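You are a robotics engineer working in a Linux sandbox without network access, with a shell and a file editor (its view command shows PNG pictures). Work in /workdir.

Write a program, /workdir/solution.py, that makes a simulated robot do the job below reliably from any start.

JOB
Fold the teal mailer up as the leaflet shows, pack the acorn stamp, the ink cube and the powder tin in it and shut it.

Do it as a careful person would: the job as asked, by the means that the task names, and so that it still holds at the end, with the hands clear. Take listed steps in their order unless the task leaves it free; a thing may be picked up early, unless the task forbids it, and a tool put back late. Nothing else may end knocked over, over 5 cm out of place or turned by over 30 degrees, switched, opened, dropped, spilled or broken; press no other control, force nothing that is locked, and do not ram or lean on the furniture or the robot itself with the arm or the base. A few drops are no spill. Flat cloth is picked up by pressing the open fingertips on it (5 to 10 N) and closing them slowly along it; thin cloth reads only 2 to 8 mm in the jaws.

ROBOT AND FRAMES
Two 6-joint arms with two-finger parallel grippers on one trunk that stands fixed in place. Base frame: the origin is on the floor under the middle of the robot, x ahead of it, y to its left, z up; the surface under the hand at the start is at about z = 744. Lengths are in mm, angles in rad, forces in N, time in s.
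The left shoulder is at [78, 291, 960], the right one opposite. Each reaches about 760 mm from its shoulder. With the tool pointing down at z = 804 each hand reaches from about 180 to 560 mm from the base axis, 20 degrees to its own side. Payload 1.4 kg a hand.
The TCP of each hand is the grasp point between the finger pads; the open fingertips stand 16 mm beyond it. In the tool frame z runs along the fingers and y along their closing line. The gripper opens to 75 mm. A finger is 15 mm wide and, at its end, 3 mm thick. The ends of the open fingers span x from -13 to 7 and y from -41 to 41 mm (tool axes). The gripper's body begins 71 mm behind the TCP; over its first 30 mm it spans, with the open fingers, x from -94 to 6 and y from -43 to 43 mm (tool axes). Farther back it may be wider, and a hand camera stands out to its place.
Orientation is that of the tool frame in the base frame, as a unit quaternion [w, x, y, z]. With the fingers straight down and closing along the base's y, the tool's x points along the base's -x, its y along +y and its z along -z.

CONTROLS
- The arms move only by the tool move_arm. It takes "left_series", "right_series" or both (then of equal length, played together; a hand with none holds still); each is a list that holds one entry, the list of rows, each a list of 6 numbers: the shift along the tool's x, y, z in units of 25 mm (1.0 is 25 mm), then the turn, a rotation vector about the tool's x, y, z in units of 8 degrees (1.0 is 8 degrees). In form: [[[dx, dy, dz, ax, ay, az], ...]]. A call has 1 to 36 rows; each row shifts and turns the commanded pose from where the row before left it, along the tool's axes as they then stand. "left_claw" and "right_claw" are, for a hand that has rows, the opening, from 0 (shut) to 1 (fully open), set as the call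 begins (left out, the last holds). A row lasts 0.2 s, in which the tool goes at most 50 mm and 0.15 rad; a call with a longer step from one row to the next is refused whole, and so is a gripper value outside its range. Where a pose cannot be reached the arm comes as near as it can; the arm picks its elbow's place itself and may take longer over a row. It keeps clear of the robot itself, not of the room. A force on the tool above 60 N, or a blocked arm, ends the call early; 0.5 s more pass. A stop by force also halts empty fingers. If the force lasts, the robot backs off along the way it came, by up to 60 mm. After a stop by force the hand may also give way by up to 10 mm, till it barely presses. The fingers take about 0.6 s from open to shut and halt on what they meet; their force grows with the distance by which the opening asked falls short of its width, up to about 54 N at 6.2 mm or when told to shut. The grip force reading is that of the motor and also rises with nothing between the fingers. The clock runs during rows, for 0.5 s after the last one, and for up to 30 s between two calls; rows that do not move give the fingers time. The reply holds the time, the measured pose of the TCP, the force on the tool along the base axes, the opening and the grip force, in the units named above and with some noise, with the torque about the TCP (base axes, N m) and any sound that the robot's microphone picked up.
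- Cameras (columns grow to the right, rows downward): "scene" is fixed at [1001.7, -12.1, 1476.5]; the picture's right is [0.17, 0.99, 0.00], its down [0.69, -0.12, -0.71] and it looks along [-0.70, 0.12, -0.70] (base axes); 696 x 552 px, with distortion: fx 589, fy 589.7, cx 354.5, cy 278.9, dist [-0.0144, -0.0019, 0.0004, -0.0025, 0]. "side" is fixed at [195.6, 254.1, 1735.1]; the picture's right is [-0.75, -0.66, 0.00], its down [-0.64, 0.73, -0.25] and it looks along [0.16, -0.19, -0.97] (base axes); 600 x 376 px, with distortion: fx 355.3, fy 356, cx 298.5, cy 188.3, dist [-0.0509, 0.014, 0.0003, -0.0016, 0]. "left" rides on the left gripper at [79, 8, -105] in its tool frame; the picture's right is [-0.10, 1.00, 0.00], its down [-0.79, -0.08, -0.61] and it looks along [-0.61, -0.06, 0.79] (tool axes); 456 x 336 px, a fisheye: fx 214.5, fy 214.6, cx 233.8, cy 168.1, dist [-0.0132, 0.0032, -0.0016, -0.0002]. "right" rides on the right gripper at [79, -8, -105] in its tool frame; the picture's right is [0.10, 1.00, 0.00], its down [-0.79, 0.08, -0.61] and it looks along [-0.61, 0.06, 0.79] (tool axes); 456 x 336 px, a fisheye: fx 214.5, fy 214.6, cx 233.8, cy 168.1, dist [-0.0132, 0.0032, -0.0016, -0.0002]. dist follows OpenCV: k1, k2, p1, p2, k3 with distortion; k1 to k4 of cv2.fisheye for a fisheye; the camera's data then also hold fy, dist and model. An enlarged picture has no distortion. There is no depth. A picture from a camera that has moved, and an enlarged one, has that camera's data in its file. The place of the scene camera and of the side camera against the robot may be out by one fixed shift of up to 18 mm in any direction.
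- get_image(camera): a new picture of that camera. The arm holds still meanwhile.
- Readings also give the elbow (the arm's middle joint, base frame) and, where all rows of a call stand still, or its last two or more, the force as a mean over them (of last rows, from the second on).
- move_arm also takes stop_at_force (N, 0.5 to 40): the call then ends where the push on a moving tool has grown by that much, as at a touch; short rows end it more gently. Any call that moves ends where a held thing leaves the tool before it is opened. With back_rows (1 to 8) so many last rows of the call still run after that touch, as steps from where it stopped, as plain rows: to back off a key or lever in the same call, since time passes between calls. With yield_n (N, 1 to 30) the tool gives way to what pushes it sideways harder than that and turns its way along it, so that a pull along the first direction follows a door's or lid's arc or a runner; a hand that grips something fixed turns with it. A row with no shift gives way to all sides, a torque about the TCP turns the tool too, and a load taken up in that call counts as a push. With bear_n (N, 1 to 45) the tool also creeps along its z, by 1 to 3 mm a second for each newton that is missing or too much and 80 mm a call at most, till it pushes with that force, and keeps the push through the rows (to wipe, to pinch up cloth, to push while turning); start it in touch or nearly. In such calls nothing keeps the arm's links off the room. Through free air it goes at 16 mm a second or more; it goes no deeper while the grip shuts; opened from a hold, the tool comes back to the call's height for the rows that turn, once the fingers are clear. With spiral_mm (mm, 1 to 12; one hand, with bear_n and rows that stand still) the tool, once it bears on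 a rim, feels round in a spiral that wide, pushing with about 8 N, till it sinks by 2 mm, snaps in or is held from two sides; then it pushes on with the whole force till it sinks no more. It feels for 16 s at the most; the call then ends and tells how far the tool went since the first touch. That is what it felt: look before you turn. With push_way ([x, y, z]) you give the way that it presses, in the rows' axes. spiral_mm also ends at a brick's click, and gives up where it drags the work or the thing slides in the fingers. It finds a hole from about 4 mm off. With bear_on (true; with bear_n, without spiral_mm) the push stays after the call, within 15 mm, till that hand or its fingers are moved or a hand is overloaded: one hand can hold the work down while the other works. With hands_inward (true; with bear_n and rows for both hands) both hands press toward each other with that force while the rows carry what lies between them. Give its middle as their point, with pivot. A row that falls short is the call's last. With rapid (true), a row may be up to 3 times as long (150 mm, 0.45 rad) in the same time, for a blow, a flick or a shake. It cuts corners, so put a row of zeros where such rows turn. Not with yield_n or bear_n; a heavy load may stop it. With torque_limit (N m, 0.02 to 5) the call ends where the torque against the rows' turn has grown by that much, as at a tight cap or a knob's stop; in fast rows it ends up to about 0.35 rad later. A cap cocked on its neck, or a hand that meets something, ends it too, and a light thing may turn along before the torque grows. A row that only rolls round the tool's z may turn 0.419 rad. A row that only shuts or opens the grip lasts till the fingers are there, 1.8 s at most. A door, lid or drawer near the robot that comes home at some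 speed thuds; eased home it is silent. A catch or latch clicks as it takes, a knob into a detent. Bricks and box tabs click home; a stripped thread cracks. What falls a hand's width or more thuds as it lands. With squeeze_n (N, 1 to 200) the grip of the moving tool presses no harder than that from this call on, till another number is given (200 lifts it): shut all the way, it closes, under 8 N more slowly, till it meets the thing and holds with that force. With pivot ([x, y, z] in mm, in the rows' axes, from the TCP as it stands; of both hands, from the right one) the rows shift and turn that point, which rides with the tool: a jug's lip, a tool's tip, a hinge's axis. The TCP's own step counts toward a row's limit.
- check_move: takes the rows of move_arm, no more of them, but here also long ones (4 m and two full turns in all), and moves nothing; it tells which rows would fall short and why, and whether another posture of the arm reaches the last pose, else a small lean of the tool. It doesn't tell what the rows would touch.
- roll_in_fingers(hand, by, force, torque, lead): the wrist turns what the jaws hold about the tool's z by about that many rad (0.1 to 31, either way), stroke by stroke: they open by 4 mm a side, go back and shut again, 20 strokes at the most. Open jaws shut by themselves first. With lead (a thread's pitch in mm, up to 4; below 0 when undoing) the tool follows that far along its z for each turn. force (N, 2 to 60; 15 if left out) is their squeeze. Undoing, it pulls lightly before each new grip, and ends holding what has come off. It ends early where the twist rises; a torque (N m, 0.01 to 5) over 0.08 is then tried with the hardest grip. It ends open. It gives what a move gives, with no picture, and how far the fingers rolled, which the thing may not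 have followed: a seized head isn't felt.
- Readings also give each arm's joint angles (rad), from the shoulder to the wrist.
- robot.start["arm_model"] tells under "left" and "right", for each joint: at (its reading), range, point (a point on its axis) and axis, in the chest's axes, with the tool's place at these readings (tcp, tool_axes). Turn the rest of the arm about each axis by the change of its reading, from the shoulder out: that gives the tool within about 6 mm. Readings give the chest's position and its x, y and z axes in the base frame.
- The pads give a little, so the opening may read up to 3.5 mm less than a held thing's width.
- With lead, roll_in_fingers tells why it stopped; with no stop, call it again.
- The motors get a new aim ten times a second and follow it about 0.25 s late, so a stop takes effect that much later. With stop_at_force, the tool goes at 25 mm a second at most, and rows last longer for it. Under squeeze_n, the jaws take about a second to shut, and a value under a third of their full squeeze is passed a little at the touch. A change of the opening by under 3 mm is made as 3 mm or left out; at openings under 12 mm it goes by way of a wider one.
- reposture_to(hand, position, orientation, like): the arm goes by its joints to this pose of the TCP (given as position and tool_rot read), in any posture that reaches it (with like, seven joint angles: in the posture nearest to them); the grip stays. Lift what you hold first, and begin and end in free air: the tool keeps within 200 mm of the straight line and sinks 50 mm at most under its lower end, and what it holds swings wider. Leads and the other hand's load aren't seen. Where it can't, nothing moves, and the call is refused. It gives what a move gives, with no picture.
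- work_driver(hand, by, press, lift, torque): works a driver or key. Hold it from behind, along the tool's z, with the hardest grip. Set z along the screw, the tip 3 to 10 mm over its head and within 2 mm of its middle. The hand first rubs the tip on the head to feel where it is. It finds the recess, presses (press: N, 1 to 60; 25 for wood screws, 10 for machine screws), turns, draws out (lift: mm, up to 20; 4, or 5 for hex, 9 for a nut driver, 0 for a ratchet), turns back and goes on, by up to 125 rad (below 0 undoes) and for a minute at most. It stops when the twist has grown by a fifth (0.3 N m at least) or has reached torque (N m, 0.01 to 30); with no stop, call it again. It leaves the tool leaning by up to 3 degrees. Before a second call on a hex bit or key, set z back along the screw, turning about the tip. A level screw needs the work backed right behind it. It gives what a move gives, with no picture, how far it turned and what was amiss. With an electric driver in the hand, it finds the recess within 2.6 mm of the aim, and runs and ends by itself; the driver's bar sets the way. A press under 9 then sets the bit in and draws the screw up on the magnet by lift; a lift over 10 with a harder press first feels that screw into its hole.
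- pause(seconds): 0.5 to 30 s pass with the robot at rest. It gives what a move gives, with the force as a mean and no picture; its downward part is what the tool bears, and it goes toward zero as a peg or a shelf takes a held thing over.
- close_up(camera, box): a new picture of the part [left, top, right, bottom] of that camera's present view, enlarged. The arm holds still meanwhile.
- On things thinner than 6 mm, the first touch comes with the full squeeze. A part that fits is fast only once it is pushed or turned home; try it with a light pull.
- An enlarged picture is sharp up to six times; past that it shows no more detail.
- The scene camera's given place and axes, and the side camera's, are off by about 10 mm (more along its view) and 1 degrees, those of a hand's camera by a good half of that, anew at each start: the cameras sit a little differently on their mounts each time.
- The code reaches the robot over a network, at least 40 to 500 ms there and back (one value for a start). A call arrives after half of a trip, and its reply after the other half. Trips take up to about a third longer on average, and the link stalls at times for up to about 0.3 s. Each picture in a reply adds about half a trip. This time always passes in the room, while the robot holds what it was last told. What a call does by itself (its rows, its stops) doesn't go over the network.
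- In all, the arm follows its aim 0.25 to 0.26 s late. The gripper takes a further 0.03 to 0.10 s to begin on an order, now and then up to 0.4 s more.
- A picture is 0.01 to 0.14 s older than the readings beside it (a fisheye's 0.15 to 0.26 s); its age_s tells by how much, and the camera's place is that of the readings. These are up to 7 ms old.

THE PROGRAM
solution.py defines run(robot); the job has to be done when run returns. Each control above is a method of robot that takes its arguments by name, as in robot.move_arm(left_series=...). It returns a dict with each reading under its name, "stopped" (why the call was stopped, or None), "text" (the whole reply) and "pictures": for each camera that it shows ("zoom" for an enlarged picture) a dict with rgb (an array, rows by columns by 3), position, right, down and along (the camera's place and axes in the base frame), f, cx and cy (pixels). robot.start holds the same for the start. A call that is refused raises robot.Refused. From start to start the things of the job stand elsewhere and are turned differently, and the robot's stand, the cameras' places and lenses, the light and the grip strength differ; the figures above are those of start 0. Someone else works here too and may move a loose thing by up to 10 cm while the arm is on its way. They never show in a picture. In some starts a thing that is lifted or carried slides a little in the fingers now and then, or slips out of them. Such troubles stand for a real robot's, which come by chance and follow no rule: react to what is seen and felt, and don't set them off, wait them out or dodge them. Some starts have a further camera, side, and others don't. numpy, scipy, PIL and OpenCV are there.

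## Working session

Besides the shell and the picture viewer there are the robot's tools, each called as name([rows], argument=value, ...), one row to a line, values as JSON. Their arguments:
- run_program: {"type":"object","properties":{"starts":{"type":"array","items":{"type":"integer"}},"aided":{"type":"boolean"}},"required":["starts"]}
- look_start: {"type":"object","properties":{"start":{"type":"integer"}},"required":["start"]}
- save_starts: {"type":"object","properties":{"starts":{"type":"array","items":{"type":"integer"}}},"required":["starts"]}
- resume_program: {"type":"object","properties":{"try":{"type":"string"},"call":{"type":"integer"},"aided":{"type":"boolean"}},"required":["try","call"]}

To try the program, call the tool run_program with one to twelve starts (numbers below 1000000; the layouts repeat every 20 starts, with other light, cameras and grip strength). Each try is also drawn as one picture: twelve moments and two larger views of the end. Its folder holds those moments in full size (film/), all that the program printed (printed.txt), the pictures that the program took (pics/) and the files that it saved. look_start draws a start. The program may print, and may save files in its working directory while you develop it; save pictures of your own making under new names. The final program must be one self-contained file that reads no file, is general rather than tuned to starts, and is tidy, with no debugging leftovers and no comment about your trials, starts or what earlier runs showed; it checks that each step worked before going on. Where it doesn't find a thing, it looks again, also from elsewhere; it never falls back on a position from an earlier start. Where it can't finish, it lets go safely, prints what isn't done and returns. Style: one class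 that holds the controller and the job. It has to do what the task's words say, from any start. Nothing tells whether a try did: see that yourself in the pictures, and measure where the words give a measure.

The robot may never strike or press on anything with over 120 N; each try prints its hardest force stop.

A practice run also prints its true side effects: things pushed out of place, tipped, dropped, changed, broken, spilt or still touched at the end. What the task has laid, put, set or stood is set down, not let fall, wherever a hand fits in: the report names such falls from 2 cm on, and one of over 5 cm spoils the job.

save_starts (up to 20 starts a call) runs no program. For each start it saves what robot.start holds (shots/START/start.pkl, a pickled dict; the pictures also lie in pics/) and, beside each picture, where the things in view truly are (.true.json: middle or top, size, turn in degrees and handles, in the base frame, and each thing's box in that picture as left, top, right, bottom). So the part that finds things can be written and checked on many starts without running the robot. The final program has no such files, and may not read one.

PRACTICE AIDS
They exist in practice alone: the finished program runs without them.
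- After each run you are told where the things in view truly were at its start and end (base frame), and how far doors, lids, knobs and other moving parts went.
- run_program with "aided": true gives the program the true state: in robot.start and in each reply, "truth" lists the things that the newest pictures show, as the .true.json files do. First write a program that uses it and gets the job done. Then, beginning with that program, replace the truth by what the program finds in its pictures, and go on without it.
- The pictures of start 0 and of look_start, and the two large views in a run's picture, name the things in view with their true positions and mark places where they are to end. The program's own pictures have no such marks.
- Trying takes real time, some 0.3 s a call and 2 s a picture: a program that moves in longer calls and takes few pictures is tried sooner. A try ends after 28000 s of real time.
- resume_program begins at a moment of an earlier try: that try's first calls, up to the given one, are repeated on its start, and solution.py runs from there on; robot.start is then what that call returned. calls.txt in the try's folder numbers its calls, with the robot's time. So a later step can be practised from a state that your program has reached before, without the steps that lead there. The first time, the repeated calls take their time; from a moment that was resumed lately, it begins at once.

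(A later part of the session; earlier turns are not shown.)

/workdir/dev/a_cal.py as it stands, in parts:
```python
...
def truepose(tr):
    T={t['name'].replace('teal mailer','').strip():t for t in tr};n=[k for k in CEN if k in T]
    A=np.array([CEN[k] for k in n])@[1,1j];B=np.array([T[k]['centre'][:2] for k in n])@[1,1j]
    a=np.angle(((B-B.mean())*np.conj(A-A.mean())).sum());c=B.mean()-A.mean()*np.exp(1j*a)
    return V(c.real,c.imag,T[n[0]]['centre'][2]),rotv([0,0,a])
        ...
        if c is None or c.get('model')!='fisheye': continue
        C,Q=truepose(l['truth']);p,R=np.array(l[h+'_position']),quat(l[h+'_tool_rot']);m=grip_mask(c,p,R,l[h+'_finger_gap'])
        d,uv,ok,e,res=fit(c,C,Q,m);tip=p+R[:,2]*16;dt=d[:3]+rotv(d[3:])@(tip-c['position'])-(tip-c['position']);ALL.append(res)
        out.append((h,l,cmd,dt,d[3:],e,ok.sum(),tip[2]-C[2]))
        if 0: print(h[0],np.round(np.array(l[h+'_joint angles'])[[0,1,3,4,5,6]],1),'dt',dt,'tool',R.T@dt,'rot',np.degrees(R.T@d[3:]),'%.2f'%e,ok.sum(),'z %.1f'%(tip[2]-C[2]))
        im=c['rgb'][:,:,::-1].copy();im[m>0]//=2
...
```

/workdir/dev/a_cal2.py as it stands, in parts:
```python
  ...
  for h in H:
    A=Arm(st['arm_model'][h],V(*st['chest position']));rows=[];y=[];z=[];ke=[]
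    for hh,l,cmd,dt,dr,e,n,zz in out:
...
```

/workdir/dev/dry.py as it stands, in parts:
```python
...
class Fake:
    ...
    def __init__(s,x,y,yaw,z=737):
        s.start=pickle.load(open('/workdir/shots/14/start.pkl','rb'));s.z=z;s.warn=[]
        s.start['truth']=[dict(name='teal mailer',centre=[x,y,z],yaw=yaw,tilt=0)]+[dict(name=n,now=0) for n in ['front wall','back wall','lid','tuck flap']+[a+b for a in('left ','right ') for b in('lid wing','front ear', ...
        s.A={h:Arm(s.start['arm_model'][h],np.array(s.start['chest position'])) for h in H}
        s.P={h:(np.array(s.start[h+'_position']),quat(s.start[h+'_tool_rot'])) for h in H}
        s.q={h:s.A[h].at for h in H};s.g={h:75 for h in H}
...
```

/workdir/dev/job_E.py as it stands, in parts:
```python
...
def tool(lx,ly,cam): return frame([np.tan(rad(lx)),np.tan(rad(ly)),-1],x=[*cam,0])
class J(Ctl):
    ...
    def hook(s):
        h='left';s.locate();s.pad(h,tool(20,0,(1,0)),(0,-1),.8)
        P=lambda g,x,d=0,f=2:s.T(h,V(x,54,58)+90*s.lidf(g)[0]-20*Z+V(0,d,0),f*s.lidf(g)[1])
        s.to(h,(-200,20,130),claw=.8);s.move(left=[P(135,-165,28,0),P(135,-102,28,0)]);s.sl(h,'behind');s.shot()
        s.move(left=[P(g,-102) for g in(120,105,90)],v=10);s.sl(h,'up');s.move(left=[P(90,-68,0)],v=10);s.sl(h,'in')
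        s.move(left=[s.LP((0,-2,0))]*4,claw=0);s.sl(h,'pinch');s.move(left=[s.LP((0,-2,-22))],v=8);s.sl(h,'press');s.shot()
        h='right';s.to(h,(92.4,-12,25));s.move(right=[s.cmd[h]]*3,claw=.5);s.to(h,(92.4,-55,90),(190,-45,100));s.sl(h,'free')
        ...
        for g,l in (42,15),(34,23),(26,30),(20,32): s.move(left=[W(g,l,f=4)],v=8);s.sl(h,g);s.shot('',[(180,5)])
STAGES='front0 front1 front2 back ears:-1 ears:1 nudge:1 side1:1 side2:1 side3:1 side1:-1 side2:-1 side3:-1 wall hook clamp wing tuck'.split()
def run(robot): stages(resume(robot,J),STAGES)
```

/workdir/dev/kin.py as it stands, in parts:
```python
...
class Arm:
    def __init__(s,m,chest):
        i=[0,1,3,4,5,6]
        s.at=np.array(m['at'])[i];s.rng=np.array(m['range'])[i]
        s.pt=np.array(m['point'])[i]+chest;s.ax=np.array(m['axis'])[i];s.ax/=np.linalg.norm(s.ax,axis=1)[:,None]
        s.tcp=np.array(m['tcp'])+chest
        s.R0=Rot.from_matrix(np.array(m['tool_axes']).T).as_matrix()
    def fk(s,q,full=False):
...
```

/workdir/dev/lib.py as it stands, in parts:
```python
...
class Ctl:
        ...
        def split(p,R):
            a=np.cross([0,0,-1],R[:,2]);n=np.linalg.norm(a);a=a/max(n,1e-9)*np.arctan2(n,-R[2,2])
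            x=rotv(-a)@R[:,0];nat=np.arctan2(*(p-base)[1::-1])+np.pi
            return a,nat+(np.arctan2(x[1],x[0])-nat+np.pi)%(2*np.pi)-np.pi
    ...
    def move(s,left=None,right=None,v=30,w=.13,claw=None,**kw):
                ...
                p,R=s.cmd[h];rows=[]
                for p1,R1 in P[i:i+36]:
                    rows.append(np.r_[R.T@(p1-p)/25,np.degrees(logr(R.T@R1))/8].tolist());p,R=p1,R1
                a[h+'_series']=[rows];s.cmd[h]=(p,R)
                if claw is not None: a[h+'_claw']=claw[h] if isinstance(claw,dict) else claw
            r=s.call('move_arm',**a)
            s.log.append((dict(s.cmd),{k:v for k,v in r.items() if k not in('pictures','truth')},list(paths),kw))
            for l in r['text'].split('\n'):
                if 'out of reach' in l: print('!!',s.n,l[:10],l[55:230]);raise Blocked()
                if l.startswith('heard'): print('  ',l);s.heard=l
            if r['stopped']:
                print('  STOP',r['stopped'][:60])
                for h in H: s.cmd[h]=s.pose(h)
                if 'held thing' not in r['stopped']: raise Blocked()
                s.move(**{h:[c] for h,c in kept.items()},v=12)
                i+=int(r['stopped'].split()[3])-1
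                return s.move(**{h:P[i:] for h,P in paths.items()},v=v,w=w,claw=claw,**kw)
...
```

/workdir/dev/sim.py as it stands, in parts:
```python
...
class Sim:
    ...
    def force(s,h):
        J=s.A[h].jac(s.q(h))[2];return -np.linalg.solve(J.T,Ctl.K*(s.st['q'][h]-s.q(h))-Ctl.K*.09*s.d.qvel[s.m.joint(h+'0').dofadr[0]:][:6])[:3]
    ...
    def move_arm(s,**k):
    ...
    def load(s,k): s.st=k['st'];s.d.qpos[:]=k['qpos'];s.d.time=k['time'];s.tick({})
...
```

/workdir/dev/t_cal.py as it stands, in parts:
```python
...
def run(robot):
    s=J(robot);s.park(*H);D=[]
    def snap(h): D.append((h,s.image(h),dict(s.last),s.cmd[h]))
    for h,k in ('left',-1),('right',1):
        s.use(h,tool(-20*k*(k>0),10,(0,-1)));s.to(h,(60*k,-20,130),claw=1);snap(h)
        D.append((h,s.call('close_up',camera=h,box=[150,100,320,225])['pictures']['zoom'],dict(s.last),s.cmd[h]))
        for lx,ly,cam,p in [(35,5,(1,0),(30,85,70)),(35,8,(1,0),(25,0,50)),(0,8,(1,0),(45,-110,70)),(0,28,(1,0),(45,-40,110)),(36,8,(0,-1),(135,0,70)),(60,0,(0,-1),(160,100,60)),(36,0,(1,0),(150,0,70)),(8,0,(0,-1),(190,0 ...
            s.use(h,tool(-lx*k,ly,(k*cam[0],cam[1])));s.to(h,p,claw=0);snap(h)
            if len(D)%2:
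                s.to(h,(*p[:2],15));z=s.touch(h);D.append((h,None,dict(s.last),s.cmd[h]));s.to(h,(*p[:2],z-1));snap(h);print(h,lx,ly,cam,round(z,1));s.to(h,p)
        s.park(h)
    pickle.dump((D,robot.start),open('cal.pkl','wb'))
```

```bash
cd /workdir/dev
cat > sol.py <<'E'
"""Folds the teal mailer, packs the three things in it and shuts it.

Places on the mailer are given in its own frame: origin in the middle of the floor, x to the right,
y toward the lid, z up. Lengths are in mm, forces in N and fold angles in degrees.
"""
from collections import namedtuple

import cv2
import numpy as np
from scipy.optimize import least_squares
from scipy.spatial.transform import Rotation

LEFT, RIGHT = HANDS = ('left', 'right')
SIDE = {LEFT: -1, RIGHT: 1}
OTHER = {LEFT: RIGHT, RIGHT: LEFT}
X, Y, Z = np.eye(3)
ZERO = np.zeros(3)
JOINTS = [0, 1, 3, 4, 5, 6]
STIFFNESS = np.array([280, 280, 280, 14.5, 12, 8]) * 1e3    # of the joints, N mm per rad
TIP = 16 * Z
# Sections through a finger in the tool frame: z, least x, inner y, outer y.
FINGER = [(16, -7, 0, 2.5), (-11, -30, 0, 7), (-42, -60, 1, 20), (-70, -94, 1, 27)]
# Balls (middle in the tool frame, radius) that have to stay off the robot's base plate.
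BULK = [((88, 0, -120), 18), ((-44, 0, -95), 32), ((-44, 0, -165), 32)] + [
    ((x, y, -72), 15) for x in (-8, -80) for y in (-30, 30)]
# The estimate holds 18 errors for each arm (joints, tool, base), then the mailer's x, y, z and yaw.
ERRORS = {LEFT: slice(0, 18), RIGHT: slice(18, 36)}
PLACE = slice(36, 40)

Panel = namedtuple('Panel', 'parent hinge axis outline')
Aim = namedtuple('Aim', 'point axes tip force')


def vec(*values):
    return np.array(values, float)


def unit(v):
    return v / (np.linalg.norm(v, axis=-1, keepdims=True) + 1e-12)


def sin(degrees):
    return np.sin(np.radians(degrees))


def cos(degrees):
    return np.cos(np.radians(degrees))


def rot(vector):
    return cv2.Rodrigues(np.asarray(vector, float))[0]


def rotvec(matrix):
    return Rotation.from_matrix(matrix).as_rotvec()


def cross(v):
    return np.array([[0, -v[2], v[1]], [v[2], 0, -v[0]], [-v[1], v[0], 0]])


def carry(offset):
    """Matrix that carries a small shift and turn over to a point at this offset."""
    matrix = np.eye(6)
    matrix[:3, 3:] = -cross(offset)
    return matrix


def facing(along, camera):
    """Tool axes with the fingers along one direction and the camera on the side of another."""
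    z = unit(along)
    y = unit(cross(z) @ camera)
    return np.column_stack([cross(y) @ z, y, z])


def leaning(to_x, to_y, camera):
    """Tool axes with the fingers pointing down and by so many degrees toward x and y."""
    return facing(vec(sin(to_x) / cos(to_x), sin(to_y) / cos(to_y), -1), camera)


def blank():
    """The mailer's panels as they lie flat, parents first, outlines anticlockwise."""
    def whole(half):
        return half + [(-x, y) for x, y in half[::-1]]

    panels = {
        'floor': Panel(None, ZERO, X, whole([(95.7, -54), (95.7, 54)])),
        'front': Panel('floor', -54 * Y, -X,
                       whole([(4, -101), (9, -105), (11, -111.5), (92.4, -111.5), (92.4, -54)])),
        'back': Panel('floor', 54 * Y, X, whole([(92.4, 54), (92.4, 112)])),
        'lid': Panel('back', 112 * Y, X, whole([(84.4, 112), (84.4, 217)])),
        'tuck': Panel('lid', 217 * Y, X, whole([(80.5, 217), (80.5, 248), (77.6, 259), (69.5, 267), (58.5, 270)])),
    }
    ear = [(92.4, 57.7), (143, 60), (143, 94), (118, 108), (92.4, 110)]
    for hand, k in SIDE.items():
        for name, parent, outline in (
                ('wing', 'lid', [(84.4, 114), (100, 119), (120, 136), (134, 160), (134, 194), (84.4, 210)]),
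                ('front ear', 'front', [(x, -y) for x, y in ear[::-1]]),
                ('back ear', 'back', ear),
                ('outer', 'floor', [(95.7, -55.5), (154, -55.5), (154, 55.5), (95.7, 55.5)]),
                ('top', hand + ' outer', [(154, -51), (160.6, -51), (160.6, 51), (154, 51)]),
                ('inner', hand + ' top', [(160.6, -51), (218, -48.5), (218, 48.5), (160.6, 51)])):
            panels[f'{hand} {name}'] = Panel(parent, k * outline[0][0] * X, -k * Y,
                                             [(k * x, y) for x, y in outline][::k])
    return panels


def rims():
    """Points along all panel edges: their panel's number, their place and the way out."""
    rows = []
    for number, panel in enumerate(PANELS.values()):
        corners = np.array(panel.outline, float)
        for start, edge in zip(corners, np.roll(corners, -1, 0) - corners):
            count, along = max(1, round(np.linalg.norm(edge) / 5)), unit(edge)
            rows += [(number, *(start + edge * (i + .5) / count), 0, along[1], -along[0], 0) for i in range(count)]
    rows = np.array(rows)
    return rows[:, 0].astype(int), rows[:, 1:4], rows[:, 4:]


PANELS = blank()
NUMBER = {name: i for i, name in enumerate(PANELS)}
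RIM_PANEL, RIM, RIM_OUT = rims()


def project(camera, points):
    """Pixels at which a camera sees points of the base frame."""
    points = points - camera['position']
    x, y, z = (points @ camera[axis] for axis in ('right', 'down', 'along'))
    d = camera.get('dist', np.zeros(5))
    if camera.get('model') == 'fisheye':
        r = np.hypot(x, y) + 1e-9
        t = np.minimum(np.arctan2(r, z), 1.7)
        scale = t * np.polyval([d[3], d[2], d[1], d[0], 1], t * t) / r
    else:
        z = np.maximum(z, 1)
        scale = np.polyval([d[1], d[0], 1], np.minimum((x * x + y * y) / (z * z), 1.5)) / z
    return np.stack([camera['f'] * x * scale + camera['cx'],
                     camera.get('fy', camera['f']) * y * scale + camera['cy']], -1)


def shifted(camera, motion):
    """The camera after a shift and a turn about its own place."""
    turn = rot(motion[3:6])
    return dict(camera, position=camera['position'] + motion[:3],
                **{axis: turn @ camera[axis] for axis in ('right', 'down', 'along')})


def sample(image, pixels):
    """Values of an image at a table of pixels; NaN outside it."""
    return cv2.remap(image, pixels.astype('f4'), None, cv2.INTER_LINEAR, borderValue=(np.nan,) * 3)


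def grid(xs, ys, z):
    return np.stack(np.broadcast_arrays(xs[:, None], ys[None], float(z)), -1)


class Trouble(Exception):
    """A step didn't work."""


class Job:
    def __init__(self, robot):
        self.robot = robot
        self.readings = robot.start
        self.arms = {}
        for hand in HANDS:
            model, chest = robot.start['arm_model'][hand], robot.start['chest position']
            arm = {key: np.array(model[key], float)[JOINTS] for key in ('at', 'range', 'point', 'axis')}
            arm.update(point=arm['point'] + chest, axis=unit(arm['axis']), tcp=np.add(model['tcp'], chest),
                       axes=rot(rotvec(np.transpose(model['tool_axes']))))
            arm['range'] += [.03, -.03]
            arm['range'][2, 0] = .3
            self.arms[hand] = arm
        self.estimate = np.r_[np.zeros(36), 380, 170, 742, -np.pi / 2]
        spread = np.r_[np.radians([1, 1, 2, 3, 3, 3]), [3] * 3, [.015] * 3, [6] * 3, [.015] * 3]
        self.doubt = np.diag(np.r_[spread, spread, 30, 30, 12, .1] ** 2)
        self.folds = np.zeros(len(PANELS))
        self.mount = {hand: np.zeros(6) for hand in HANDS}
        self.table_hue = {}
        self.labels = np.full((1200, 1200), 255, 'u1')
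        for number, panel in enumerate(PANELS.values()):
            cv2.fillPoly(self.labels, [np.round(np.array(panel.outline) * 2 + 600).astype('i4')], number)
        self.command = {hand: self.read_pose(hand) for hand in HANDS}
        self.posture = {hand: self.joints(hand) for hand in HANDS}
        self.aims = {hand: Aim(*self.read_pose(hand), ZERO, ZERO) for hand in HANDS}
        self.claw = {hand: 1. for hand in HANDS}
        self.holding = {}
        self.clicks = 0

    # ---- Where the arms are

    def joints(self, hand):
        return np.array(self.readings[hand + '_joint angles'])[JOINTS]

    def gap(self, hand):
        return self.readings[hand + '_finger_gap']

    def read_pose(self, hand):
        return (np.array(self.readings[hand + '_position'], float),
                Rotation.from_quat(np.roll(self.readings[hand + '_tool_rot'], -1)).as_matrix())

    def chain(self, hand, q):
        """TCP, tool axes and Jacobian at these joint angles, as the motors would read them."""
        arm = self.arms[hand]
        turn, shift, points, axes = np.eye(3), ZERO, [], []
        for point, axis, angle in zip(arm['point'], arm['axis'], q - arm['at']):
            points.append(turn @ point + shift)
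            axes.append(turn @ axis)
            turn = turn @ rot(axis * angle)
            shift = points[-1] - turn @ point
        tcp = turn @ arm['tcp'] + shift
        return tcp, turn @ arm['axes'], np.hstack([np.cross(axes, tcp - points), axes]).T

    def error_basis(self, hand, tcp, axes, jacobian):
        """How each of an arm's errors shifts and turns its tool."""
        return np.hstack([jacobian, np.kron(np.eye(2), axes), carry(tcp - self.arms[hand]['point'][0])])

    def corrected(self, hand, tcp, axes, jacobian):
        error = self.error_basis(hand, tcp, axes, jacobian) @ self.estimate[ERRORS[hand]]
        return tcp + error[:3], rot(error[3:]) @ axes

    def pose(self, hand):
        """Where the tool truly is."""
        return self.corrected(hand, *self.read_pose(hand), self.chain(hand, self.joints(hand))[2])

    def frame(self):
        place = self.estimate[PLACE]
        return place[:3].copy(), rot(place[3] * Z)

    def tip(self, hand):
        """Where the point of the tool that was last aimed has got to, in the mailer's frame."""
        (tcp, axes), (origin, turn) = self.pose(hand), self.frame()
        return (tcp + axes @ self.aims[hand].tip - origin) @ turn

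    # ---- Moving

    def aim(self, point, axes, force=ZERO, tip=TIP):
        """An aim in the mailer's frame: the tool's point `tip` is at `point` and pushes with `force`."""
        origin, turn = self.frame()
        return Aim(origin + turn @ point, turn @ axes, tip, turn @ force)

    def solve(self, hand, aim, q):
        """Joint angles for an aim, and the pose to command so that the soft joints give its force.

        The point is met; the tool's lean gives way where a joint's end or the base plate demands it.
        """
        low, high = self.arms[hand]['range'].T
        for _ in range(25):
            read = self.chain(hand, q)
            tcp, axes = self.corrected(hand, *read)
            jacobian = carry(axes @ aim.tip) @ read[2]
            wound = q + aim.force @ jacobian[:3] / STIFFNESS
            over = wound - np.clip(wound, low + .02, high - .02)
            rows = [jacobian[:3], 20 * jacobian[3:], 300 * np.diag(over != 0), 3 * np.eye(6)]
            misses = [aim.point - tcp - axes @ aim.tip, 20 * rotvec(aim.axes @ axes.T), -300 * over, np.zeros(6)]
            for middle, radius in BULK:
                offset = read[1] @ middle
                if read[0][0] + offset[0] < 260:
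                    lever = (carry(offset) @ read[2])[:3]
                    ball = read[0] + offset + lever @ (wound - q)
                    away = vec(max(ball[0] - 130, 1), 0, max(ball[2] - 840, 0))
                    short = radius + 42 - np.linalg.norm(away)
                    if short > 0:
                        rows.append([unit(away) @ lever])
                        misses.append([short])
            step = np.linalg.lstsq(np.vstack(rows), np.concatenate(misses), rcond=None)[0]
            q = q + step * min(1, .3 / (abs(step).max() + 1e-9))
            if abs(step).max() < 1e-3:
                break
        return q, self.chain(hand, np.clip(wound, low, high))[:2]

    def route(self, hand, aims, step):
        """Poses to command on the way through these aims; the roll takes the way that the wrist allows."""
        def tilt_and_roll(aim):
            tilt = cross(-Z) @ aim.axes[:, 2]
            tilt = unit(tilt) * np.arctan2(np.linalg.norm(tilt), -aim.axes[2, 2])
            camera, home = rot(-tilt) @ aim.axes[:, 0], self.arms[hand]['point'][0] - aim.point
            easy = np.arctan2(-home[1], -home[0]) + np.pi
            return np.r_[tilt[:2], easy + (np.arctan2(camera[1], camera[0]) - easy + np.pi) % (2 * np.pi) - np.pi]

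        poses = []
        for goal in aims:
            start = self.aims[hand]
            a, b = tilt_and_roll(start), tilt_and_roll(goal)
            length = np.linalg.norm(goal.point - start.point)
            count = 1 + int(max(length / step, np.linalg.norm(b - a) / .115))
            for t in np.arange(1, count + 1) / count:
                turn = a + (b - a) * t
                between = Aim(*(u + (v - u) * t for u, v in zip(start, goal)))
                between = between._replace(axes=rot([*turn[:2], 0]) @ rot(turn[2] * Z) @ np.diag([1., -1, -1]))
                self.posture[hand], pose = self.solve(hand, between, self.posture[hand])
                poses.append(pose)
            self.aims[hand] = goal
        return poses

    def move(self, aims, step=30, claws=None, **options):
        """Takes each hand of `aims` through its list, at about `step` mm a row."""
        self.claw.update(claws or {})
        routes = {hand: self.route(hand, aims[hand], step) for hand in aims}
        todo, last = [], dict(self.command)
        for i in range(max(map(len, routes.values()))):
            goals = {hand: route[min(i, len(route) - 1)] for hand, route in routes.items()}
            ways = {hand: (p - last[hand][0], rotvec(r @ last[hand][1].T)) for hand, (p, r) in goals.items()}
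            count = 1 + int(max(max(np.linalg.norm(shift) / (1.4 * step), np.linalg.norm(turn) / .14)
                                for shift, turn in ways.values()))
            for t in np.arange(1, count + 1) / count:
                todo.append({hand: (last[hand][0] + shift * t, rot(turn * t) @ last[hand][1])
                             for hand, (shift, turn) in ways.items()})
            last = goals
        for first in range(0, len(todo), 36):
            self.send(todo[first:first + 36], options)

    def send(self, poses, options):
        arguments = dict(options)
        for hand in poses[0]:
            rows = []
            for pose in poses:
                (p, r), (p1, r1) = self.command[hand], pose[hand]
                rows.append(np.r_[(p1 - p) @ r / 25, np.degrees(rotvec(r.T @ r1)) / 8].tolist())
                self.command[hand] = pose[hand]
            arguments.update({hand + '_series': [rows], hand + '_claw': float(self.claw[hand])})
        self.readings = reply = self.robot.move_arm(**arguments)
        self.clicks += sum(line.count('click') for line in reply['text'].split('\n') if line.startswith('heard'))
        if reply['stopped'] or 'out of reach' in reply['text']:
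            self.command = {hand: self.read_pose(hand) for hand in HANDS}
            raise Trouble(reply['stopped'] or 'an arm fell short')

    def go(self, hand, *aims, step=30, claw=None, **options):
        self.move({hand: aims}, step, None if claw is None else {hand: claw}, **options)

    def grip(self, hand, claw, **options):
        self.go(hand, *[self.aims[hand]] * 3, claw=claw, **options)

    # ---- Seeing the mailer

    def picture(self, name, box=None):
        """A new picture; a hand camera's place is corrected for its mount and for the arm's errors."""
        if box is None:
            camera = self.robot.get_image(camera=name)['pictures'][name]
        else:
            camera = self.robot.close_up(camera=name, box=box)['pictures']['zoom']
        camera = dict(camera, name=name)
        if name in HANDS:
            (read, read_axes), (tcp, axes) = self.read_pose(name), self.pose(name)
            camera = shifted(camera, np.kron(np.eye(2), read_axes) @ self.mount[name])
            place = tcp + axes @ read_axes.T @ (camera['position'] - read)
            camera = shifted(camera, np.r_[place - camera['position'], rotvec(axes @ read_axes.T)])
        return camera

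    def finger_hull(self, camera, hand, side, sections):
        tcp, axes = self.pose(hand)
        corners = [(x, side * (y + self.gap(hand) / 2), z) for z, least, *ys in sections for x in (least, 6.7) for y in ys]
        return cv2.convexHull(np.round(16 * project(camera, tcp + corners @ axes.T)).astype('i4'))

    def find_mount(self, hand):
        """Finds how the hand's camera sits on its mount from where it sees the open fingertips."""
        camera = self.picture(hand, [140, 95, 325, 235])
        tcp, axes = self.pose(hand)
        light = np.log(camera['rgb'][..., 1:].astype('f4').sum(2) + 20)
        tips = tcp + [(6.7, side * (self.gap(hand) / 2 + 1), 16) for side in (-1, 1)] @ axes.T
        seen = project(camera, tips)
        for side, pixel in zip((-1, 1), seen):
            shape = np.zeros(light.shape, 'u1')
            cv2.fillConvexPoly(shape, self.finger_hull(camera, hand, side, FINGER[:2]), 255, cv2.LINE_AA, 4)
            shape = shape.astype('f4')
            u, v = np.round(pixel).astype(int)
            pattern = cv2.getRectSubPix(cv2.GaussianBlur(shape, (0, 0), 2.5) - shape, (61, 61), (int(u), int(v)))
            match = cv2.getRectSubPix(cv2.filter2D(light, -1, pattern - pattern.mean()), (151, 151), (int(u), int(v)))
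            match = cv2.resize(match, None, fx=4, fy=4, interpolation=cv2.INTER_CUBIC)
            pixel += (np.array(cv2.minMaxLoc(match)[3]) + .5) / 4 - 75.5
        to_base = np.kron(np.eye(2), axes)
        spread = vec(8, 8, 8, .01, .01, .01)
        self.mount[hand] += spread * least_squares(
            lambda e: np.r_[2 * (project(shifted(camera, to_base @ (e * spread)), tips) - seen).ravel(), e],
            np.zeros(6)).x

    def develop(self, camera):
        """Adds how teal each pixel is, in all (`teal`) and for its brightness (`share`); NaN on the hands."""
        rgb = cv2.GaussianBlur(camera['rgb'].astype('f4'), (0, 0), .8)
        hidden = np.zeros(rgb.shape[:2], 'u1')
        for hand in HANDS:
            for side in (-1, 1):
                body = [(z, -94, -self.gap(hand) / 2, 44 - self.gap(hand) / 2) for z in (-70, -200)]
                for sections in (FINGER[:2], FINGER[1:3], FINGER[2:], body):
                    cv2.fillConvexPoly(hidden, self.finger_hull(camera, hand, side, sections), 1, shift=4)
        if camera.get('model') == 'fisheye':
            rows, columns = np.indices(hidden.shape)
            hidden[np.hypot(columns - camera['cx'], rows - camera['cy']) > 1.04 * camera['f']] = 1
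        rgb[cv2.dilate(hidden, np.ones((5, 5), 'u1')) > 0] = np.nan
        red, rest = rgb[..., 0] + 1, rgb[..., 1:].mean(2) + 1
        if camera['name'] not in self.table_hue:
            origin = self.frame()[0]
            span = np.arange(-200, 201, 8)
            hues = sample(red / rest, project(camera, grid(origin[0] + 50 + .7 * span, origin[1] + 1.4 * span, origin[2])))
            self.table_hue[camera['name']] = np.median(hues[hues > np.nanpercentile(hues, 8) + .25])
        teal = rest - red / self.table_hue[camera['name']]
        return dict(camera, smooth=rgb, teal=teal, share=np.clip(teal / (rest + 4) / .22 - 1, -1, 1))

    def panel_frames(self, folds):
        """Turn and shift that take each flat panel to its place in the base frame."""
        origin, turn = self.frame()
        turns, shifts = [turn], [origin]
        for panel, angle in list(zip(PANELS.values(), np.radians(folds)))[1:]:
            parent = NUMBER[panel.parent]
            turns.append(turns[parent] @ rot(panel.axis * angle))
            shifts.append(shifts[parent] + (turns[parent] - turns[-1]) @ panel.hinge)
        return np.array(turns), np.array(shifts)

    def depth(self, frames, eye, points):
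        """How far beyond each point the ray to it first meets the mailer."""
        reach = np.full(len(points), np.inf)
        for number, (turn, shift) in enumerate(zip(*frames)):
            start, rays = (eye - shift) @ turn, unit(points - eye) @ turn
            length = (np.copysign(1.5, start[2]) - start[2]) / (rays[:, 2] + 1e-9)
            u, v = np.clip(2 * (start[:2] + rays[:, :2] * length[:, None]) + 600.5, 0, 1199).astype(int).T
            reach = np.where((self.labels[v, u] == number) & (length > 0), np.minimum(reach, length), reach)
        return reach - np.linalg.norm(points - eye, axis=1)

    def edges(self, camera, folds):
        """The rim points in view: numbers, flat and true places, ways out, and which border on the table."""
        frames, eye = self.panel_frames(folds), camera['position']
        turns, shifts = frames[0][RIM_PANEL], frames[1][RIM_PANEL]
        flat = RIM + 1.5 * Z * np.sign(((eye - shifts) * turns[..., 2]).sum(1))[:, None]
        points, out = np.einsum('nij,nj->ni', turns, flat) + shifts, np.einsum('nij,nj->ni', turns, RIM_OUT)
        slant = abs((unit(points - eye) * turns[..., 2]).sum(1))
        beyond = self.depth(frames, eye, points + 6 * out)
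        keep = np.flatnonzero((self.depth(frames, eye, points - out) > -3) & (beyond > 5) & (slant > .17))
        return keep, flat[keep], points[keep], out[keep], np.isinf(beyond[keep])

    def seek(self, camera, reach, turn):
        """Moves the mailer's place to where its outline best matches the picture, within these bounds."""
        _, _, points, out, outer = self.edges(camera, self.folds)
        origin = self.frame()[0]
        points, out = points[outer][::3] - origin, out[outer][::3]
        steps = np.linspace(-reach, reach, 2 * int(reach // 14) + 5)
        shifts = grid(steps, steps, 0).reshape(-1, 1, 3)
        best = (-np.inf, ZERO, 0)
        for yaw in np.radians(np.linspace(-turn, turn, 2 * int(turn // 5) + 3)):
            inside, outside = (sample(camera['share'], project(camera, origin + shifts + (points + d * out) @ rot(yaw * Z).T))
                               for d in (-10, 10))
            score = np.nansum(inside - outside, 1)
            best = max(best, (score.max(), shifts[score.argmax(), 0], yaw), key=lambda entry: entry[0])
        self.estimate[PLACE] += [*best[1], best[2]]

    def crossings(self, camera, points, out, outer, window):
        """Looks across each edge for a step in the picture: pixels, normals, offsets and strengths."""
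        pixels = project(camera, points)
        normals = unit(project(camera, points + out) - pixels)
        return pixels, normals

    def fit(self, camera, doubt, spreads, windows):
        """Fits the camera's place and the folds named in `spreads` to the edges in the picture.

        Gives the camera's motion, its remaining doubt, the folds and the share of the outline that was found.
        """
        free = [NUMBER[name] for name in spreads]
        prior = np.diag(np.r_[np.zeros(6), 1 / np.square(vec(*spreads.values()))])
        prior[:6, :6] = np.linalg.inv(doubt)
        change = np.zeros(len(prior))
        nudges = np.r_[[.1] * 3, [1e-3] * 3, [.1] * len(free)]

        def folds(values):
            angles = self.folds.copy()
            angles[free] += values[6:]
            return angles

        def pixels(values, flat):
            turns, shifts = (part[RIM_PANEL[keep]] for part in self.panel_frames(folds(values)))
            return project(shifted(camera, values), np.einsum('nij,nj->ni', turns, flat) + shifts)

        for window in windows:
            keep, flat, _, _, outer = self.edges(shifted(camera, change), folds(change))
            here = pixels(change, flat)
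            normals = unit(pixels(change, flat + np.cross(Z, RIM_OUT[keep])) - here)[:, ::-1] * [1, -1]
            normals *= np.sign((normals * (pixels(change, flat + RIM_OUT[keep]) - here)).sum(1))[:, None]
            offsets = np.arange(-window - 1, window + 1.1, .25)
            line = here[:, None] + normals[:, None] * offsets[:, None]
            if window > 4:
                profile = 30 * sample(camera['share'], line)
            else:
                profile = sample(camera['teal'], line)
            drop = profile[:, :-8] - profile[:, 8:]
            in_view = np.isfinite(drop[:, drop.shape[1] // 2])
            drop = np.nan_to_num(np.where(outer[:, None], drop, abs(drop) * (window <= 4)))
            index = (drop * (1 - .3 * (offsets[4:-4] / window) ** 2 * (window > 4))).argmax(1)
            miss = offsets[4:-4][index]
            found = in_view & (drop.max(1) > 7) & (abs(miss) < window)
            slope = np.column_stack([((pixels(change + n, flat) - here) * normals).sum(1) / n.sum()
                                     for n in np.diag(nudges)])
            noise, step = max(.5, window / 5), 0 * change
            for softness in (4, 2, 1, 1):
                weight = found * np.where(outer, .12, .04) / (noise ** 2 + ((miss - slope @ step) / softness) ** 2)
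                sureness = prior + slope.T @ (weight[:, None] * slope)
                step = np.linalg.solve(sureness, slope.T @ (weight * miss) - prior @ change)
            change = change + step
        good = found & (abs(miss) < 1.6)
        self.debug = (here, in_view, outer, good)
        return change[:6], np.linalg.inv(sureness)[:6, :6], folds(change), good[outer].sum() / (in_view[outer].sum() + 5)

    def loosen(self, shift, turn):
        """Allows for the mailer having slid and turned by about so much."""
        self.doubt[PLACE, PLACE] += np.diag([shift, shift, 0, np.radians(turn)]) ** 2

    def look(self, hand, spreads=None, slid=3):
        """Updates the mailer's place, the named folds and the arm's errors from the hand's camera."""
        camera = self.develop(self.picture(hand))
        read = self.chain(hand, self.joints(hand))
        before, results = self.estimate.copy(), []
        self.loosen(slid, slid / 2.5)
        for reach, windows in ((0, (12, 9, 6, 4, 3, 3)), (35, (24, 18, 13, 9, 6, 4, 3, 3)), (120, (24, 18, 13, 9, 6, 4, 3, 3))):
            self.estimate = before.copy()
            if reach:
                self.loosen(10, 4)
                self.seek(camera, reach, reach / 3)
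            lever = np.zeros((6, len(before)))
            lever[:, ERRORS[hand]] = carry(camera['position'] - read[0]) @ self.error_basis(hand, *read)
            lever[:, PLACE] = -carry(camera['position'] - self.frame()[0])[:, [0, 1, 2, 5]]
            doubt = lever @ self.doubt @ lever.T + np.diag([.7] * 3 + [.004] * 3) ** 2
            motion, left_over, folds, share = self.fit(camera, doubt, spreads or {}, windows)
            gain = self.doubt @ lever.T @ np.linalg.inv(doubt)
            results.append((share, self.estimate + gain @ motion,
                            self.doubt - gain @ (doubt - left_over) @ gain.T, folds, self.debug))
            if share > .75:
                break
        best = max(results, key=lambda result: result[0])
        self.debug = best[4]
        self.seen(camera, best[0], len(results))
        if best[0] < .45:
            self.estimate = before
            raise Trouble("the mailer doesn't look as it should")
        self.estimate, self.doubt, self.folds = best[1:4]
        return camera

    def seen(self, *a):
        pass
E
cat > t_off.py <<'E'
import pickle,glob,time
from sol import *
from a_cal import truepose
np.set_printoptions(precision=1,suppress=True,linewidth=200)
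class Rb:
    def get_image(s,camera,box=None): return dict(pictures={camera:s.c,'zoom':s.c})
    close_up=get_image
for f in sorted(glob.glob('/workdir/runs/051*/cal.pkl')):
    D,st=pickle.load(open(f,'rb'));r=Rb();r.start=st;j=Job(r);print(f);t0=time.time()
    r.c=st['pictures']['scene'];c=j.develop(j.picture('scene'));j.seek(c,200,180);j.seek(c,15,5);print(j.estimate[36:39],np.degrees(j.estimate[39]),j.table_hue,time.time()-t0)
    j.seen=lambda c,s,n:print('%.2f/%d'%(s,n),end=' ')
    for hand in HANDS:
        E=[d for d in D if d[0]==hand and d[1] is not None];E[:2]=E[1],E[0];Zs=[]
        for h,r.c,j.readings,cmd in E:
            if 'model' not in r.c: j.find_mount(h);print(h,j.mount[h]*[1,1,1,57,57,57]);continue
            try: j.look(h,slid=1)
            except Trouble: print('X',end=' ')
            p,R=j.pose(h);z=min((p+R@[x,y,16])[2] for x in(-7,6.7) for y in(-2.5,2.5))-j.estimate[38]
            if z<15: Zs.append(z)
        C,Q=truepose(j.readings['truth']);print('\n  ',j.frame()[0]-C,'touch',np.array(Zs),'tool',j.estimate[ERRORS[h]][6:9])
    print(time.time()-t0)
E
python t_off.py
```

```text
/workdir/runs/051_start34/cal.pkl
[360.   77.5 742. ] -82.63513513513513 {'scene': np.float32(0.9776673)} 0.8231053352355957
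left [10.6 -3.  -5.5 -0.3  0.1  0.5]
0.98/1 0.97/1 0.93/1 0.97/1 0.97/1 0.92/1 0.97/1 0.96/1 0.92/1 0.94/1 0.96/1 0.93/1 0.94/1 0.96/1 0.77/1 0.96/1 0.94/1 0.92/1 0.97/1 
   [-4.4 -4.3  1.8] touch [4.5 4.6 3.9 4.2 2.6 3.1] tool [-0.8  0.7 -3.8]
right [-8.7 -4.9  4.2 -0.1 -0.1  0.4]
0.97/1 0.96/1 0.91/1 0.96/1 0.94/1 0.93/1 0.98/1 0.96/1 0.95/1 0.96/1 0.96/1 0.86/1 0.97/1 0.95/1 0.90/1 0.95/1 0.97/1 0.95/1 0.96/1 
   [-2.9 -0.1  1.3] touch [3.4 0.3 3.3 3.  3.3 3.4] tool [-0.3  1.8 -2.7]
2.382603645324707
/workdir/runs/051_start6/cal.pkl
[387.5 157.5 742. ] -82.77027027027026 {'scene': np.float32(1.0847044)} 0.45696210861206055
left [ 3.6 -4.3  3.1 -0.4  0.1  0.8]
0.98/1 0.97/1 0.93/1 0.97/1 0.97/1 0.94/1 0.97/1 0.97/1 0.92/1 0.95/1 0.96/1 0.94/1 0.96/1 0.97/1 0.90/1 0.97/1 0.96/1 0.92/1 0.97/1 
   [ 3.  -4.  -1.1] touch [3.4 0.6 3.2 3.4 2.8 2.9] tool [-1.   0.9 -2.4]
right [  7.1   5.7 -11.    0.2   0.   -0.5]
0.97/2 0.96/1 0.79/1 0.95/1 0.94/1 0.91/1 0.97/1 0.98/1 0.94/1 0.96/2 0.96/2 0.88/1 0.96/1 0.95/1 0.94/1 0.92/1 0.98/1 0.94/1 0.95/1 
   [-7.1  6.4 -2.5] touch [ 3.9 -0.3  2.8  3.4  3.2  3.3] tool [-1.1  0.3 -2.6]
2.1568379402160645
/workdir/runs/051_start94/cal.pkl
[387.5 125.  742. ] -85.13513513513513 {'scene': np.float32(0.9776243)} 0.4823734760284424
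left [ 5.9 -2.3  2.7 -0.3  0.1  0.5]
0.98/1 0.97/1 0.93/1 0.97/1 0.97/1 0.93/1 0.97/1 0.94/1 0.92/1 0.94/1 0.96/1 0.94/1 0.94/1 0.92/1 0.90/1 0.95/1 0.94/1 0.92/1 0.97/1 
   [-3.  -0.7  2.1] touch [4.  4.7 3.4 4.3 3.1 3.5] tool [-0.9  0.3 -3.6]
right [ 1.3 -3.3  2.5  0.2  0.  -0.2]
0.97/1 0.95/1 0.86/1 0.95/1 0.95/1 0.90/1 0.97/1 0.96/1 0.93/1 0.92/1 0.94/1 0.83/1 0.96/1 0.95/1 0.85/1 0.94/1 0.96/1 0.92/1 0.95/1 
   [-2.9  1.3  1.5] touch [3.9 3.8 2.5 2.5 2.9 3.1] tool [-0.2  1.  -2.8]
2.0332729816436768
```

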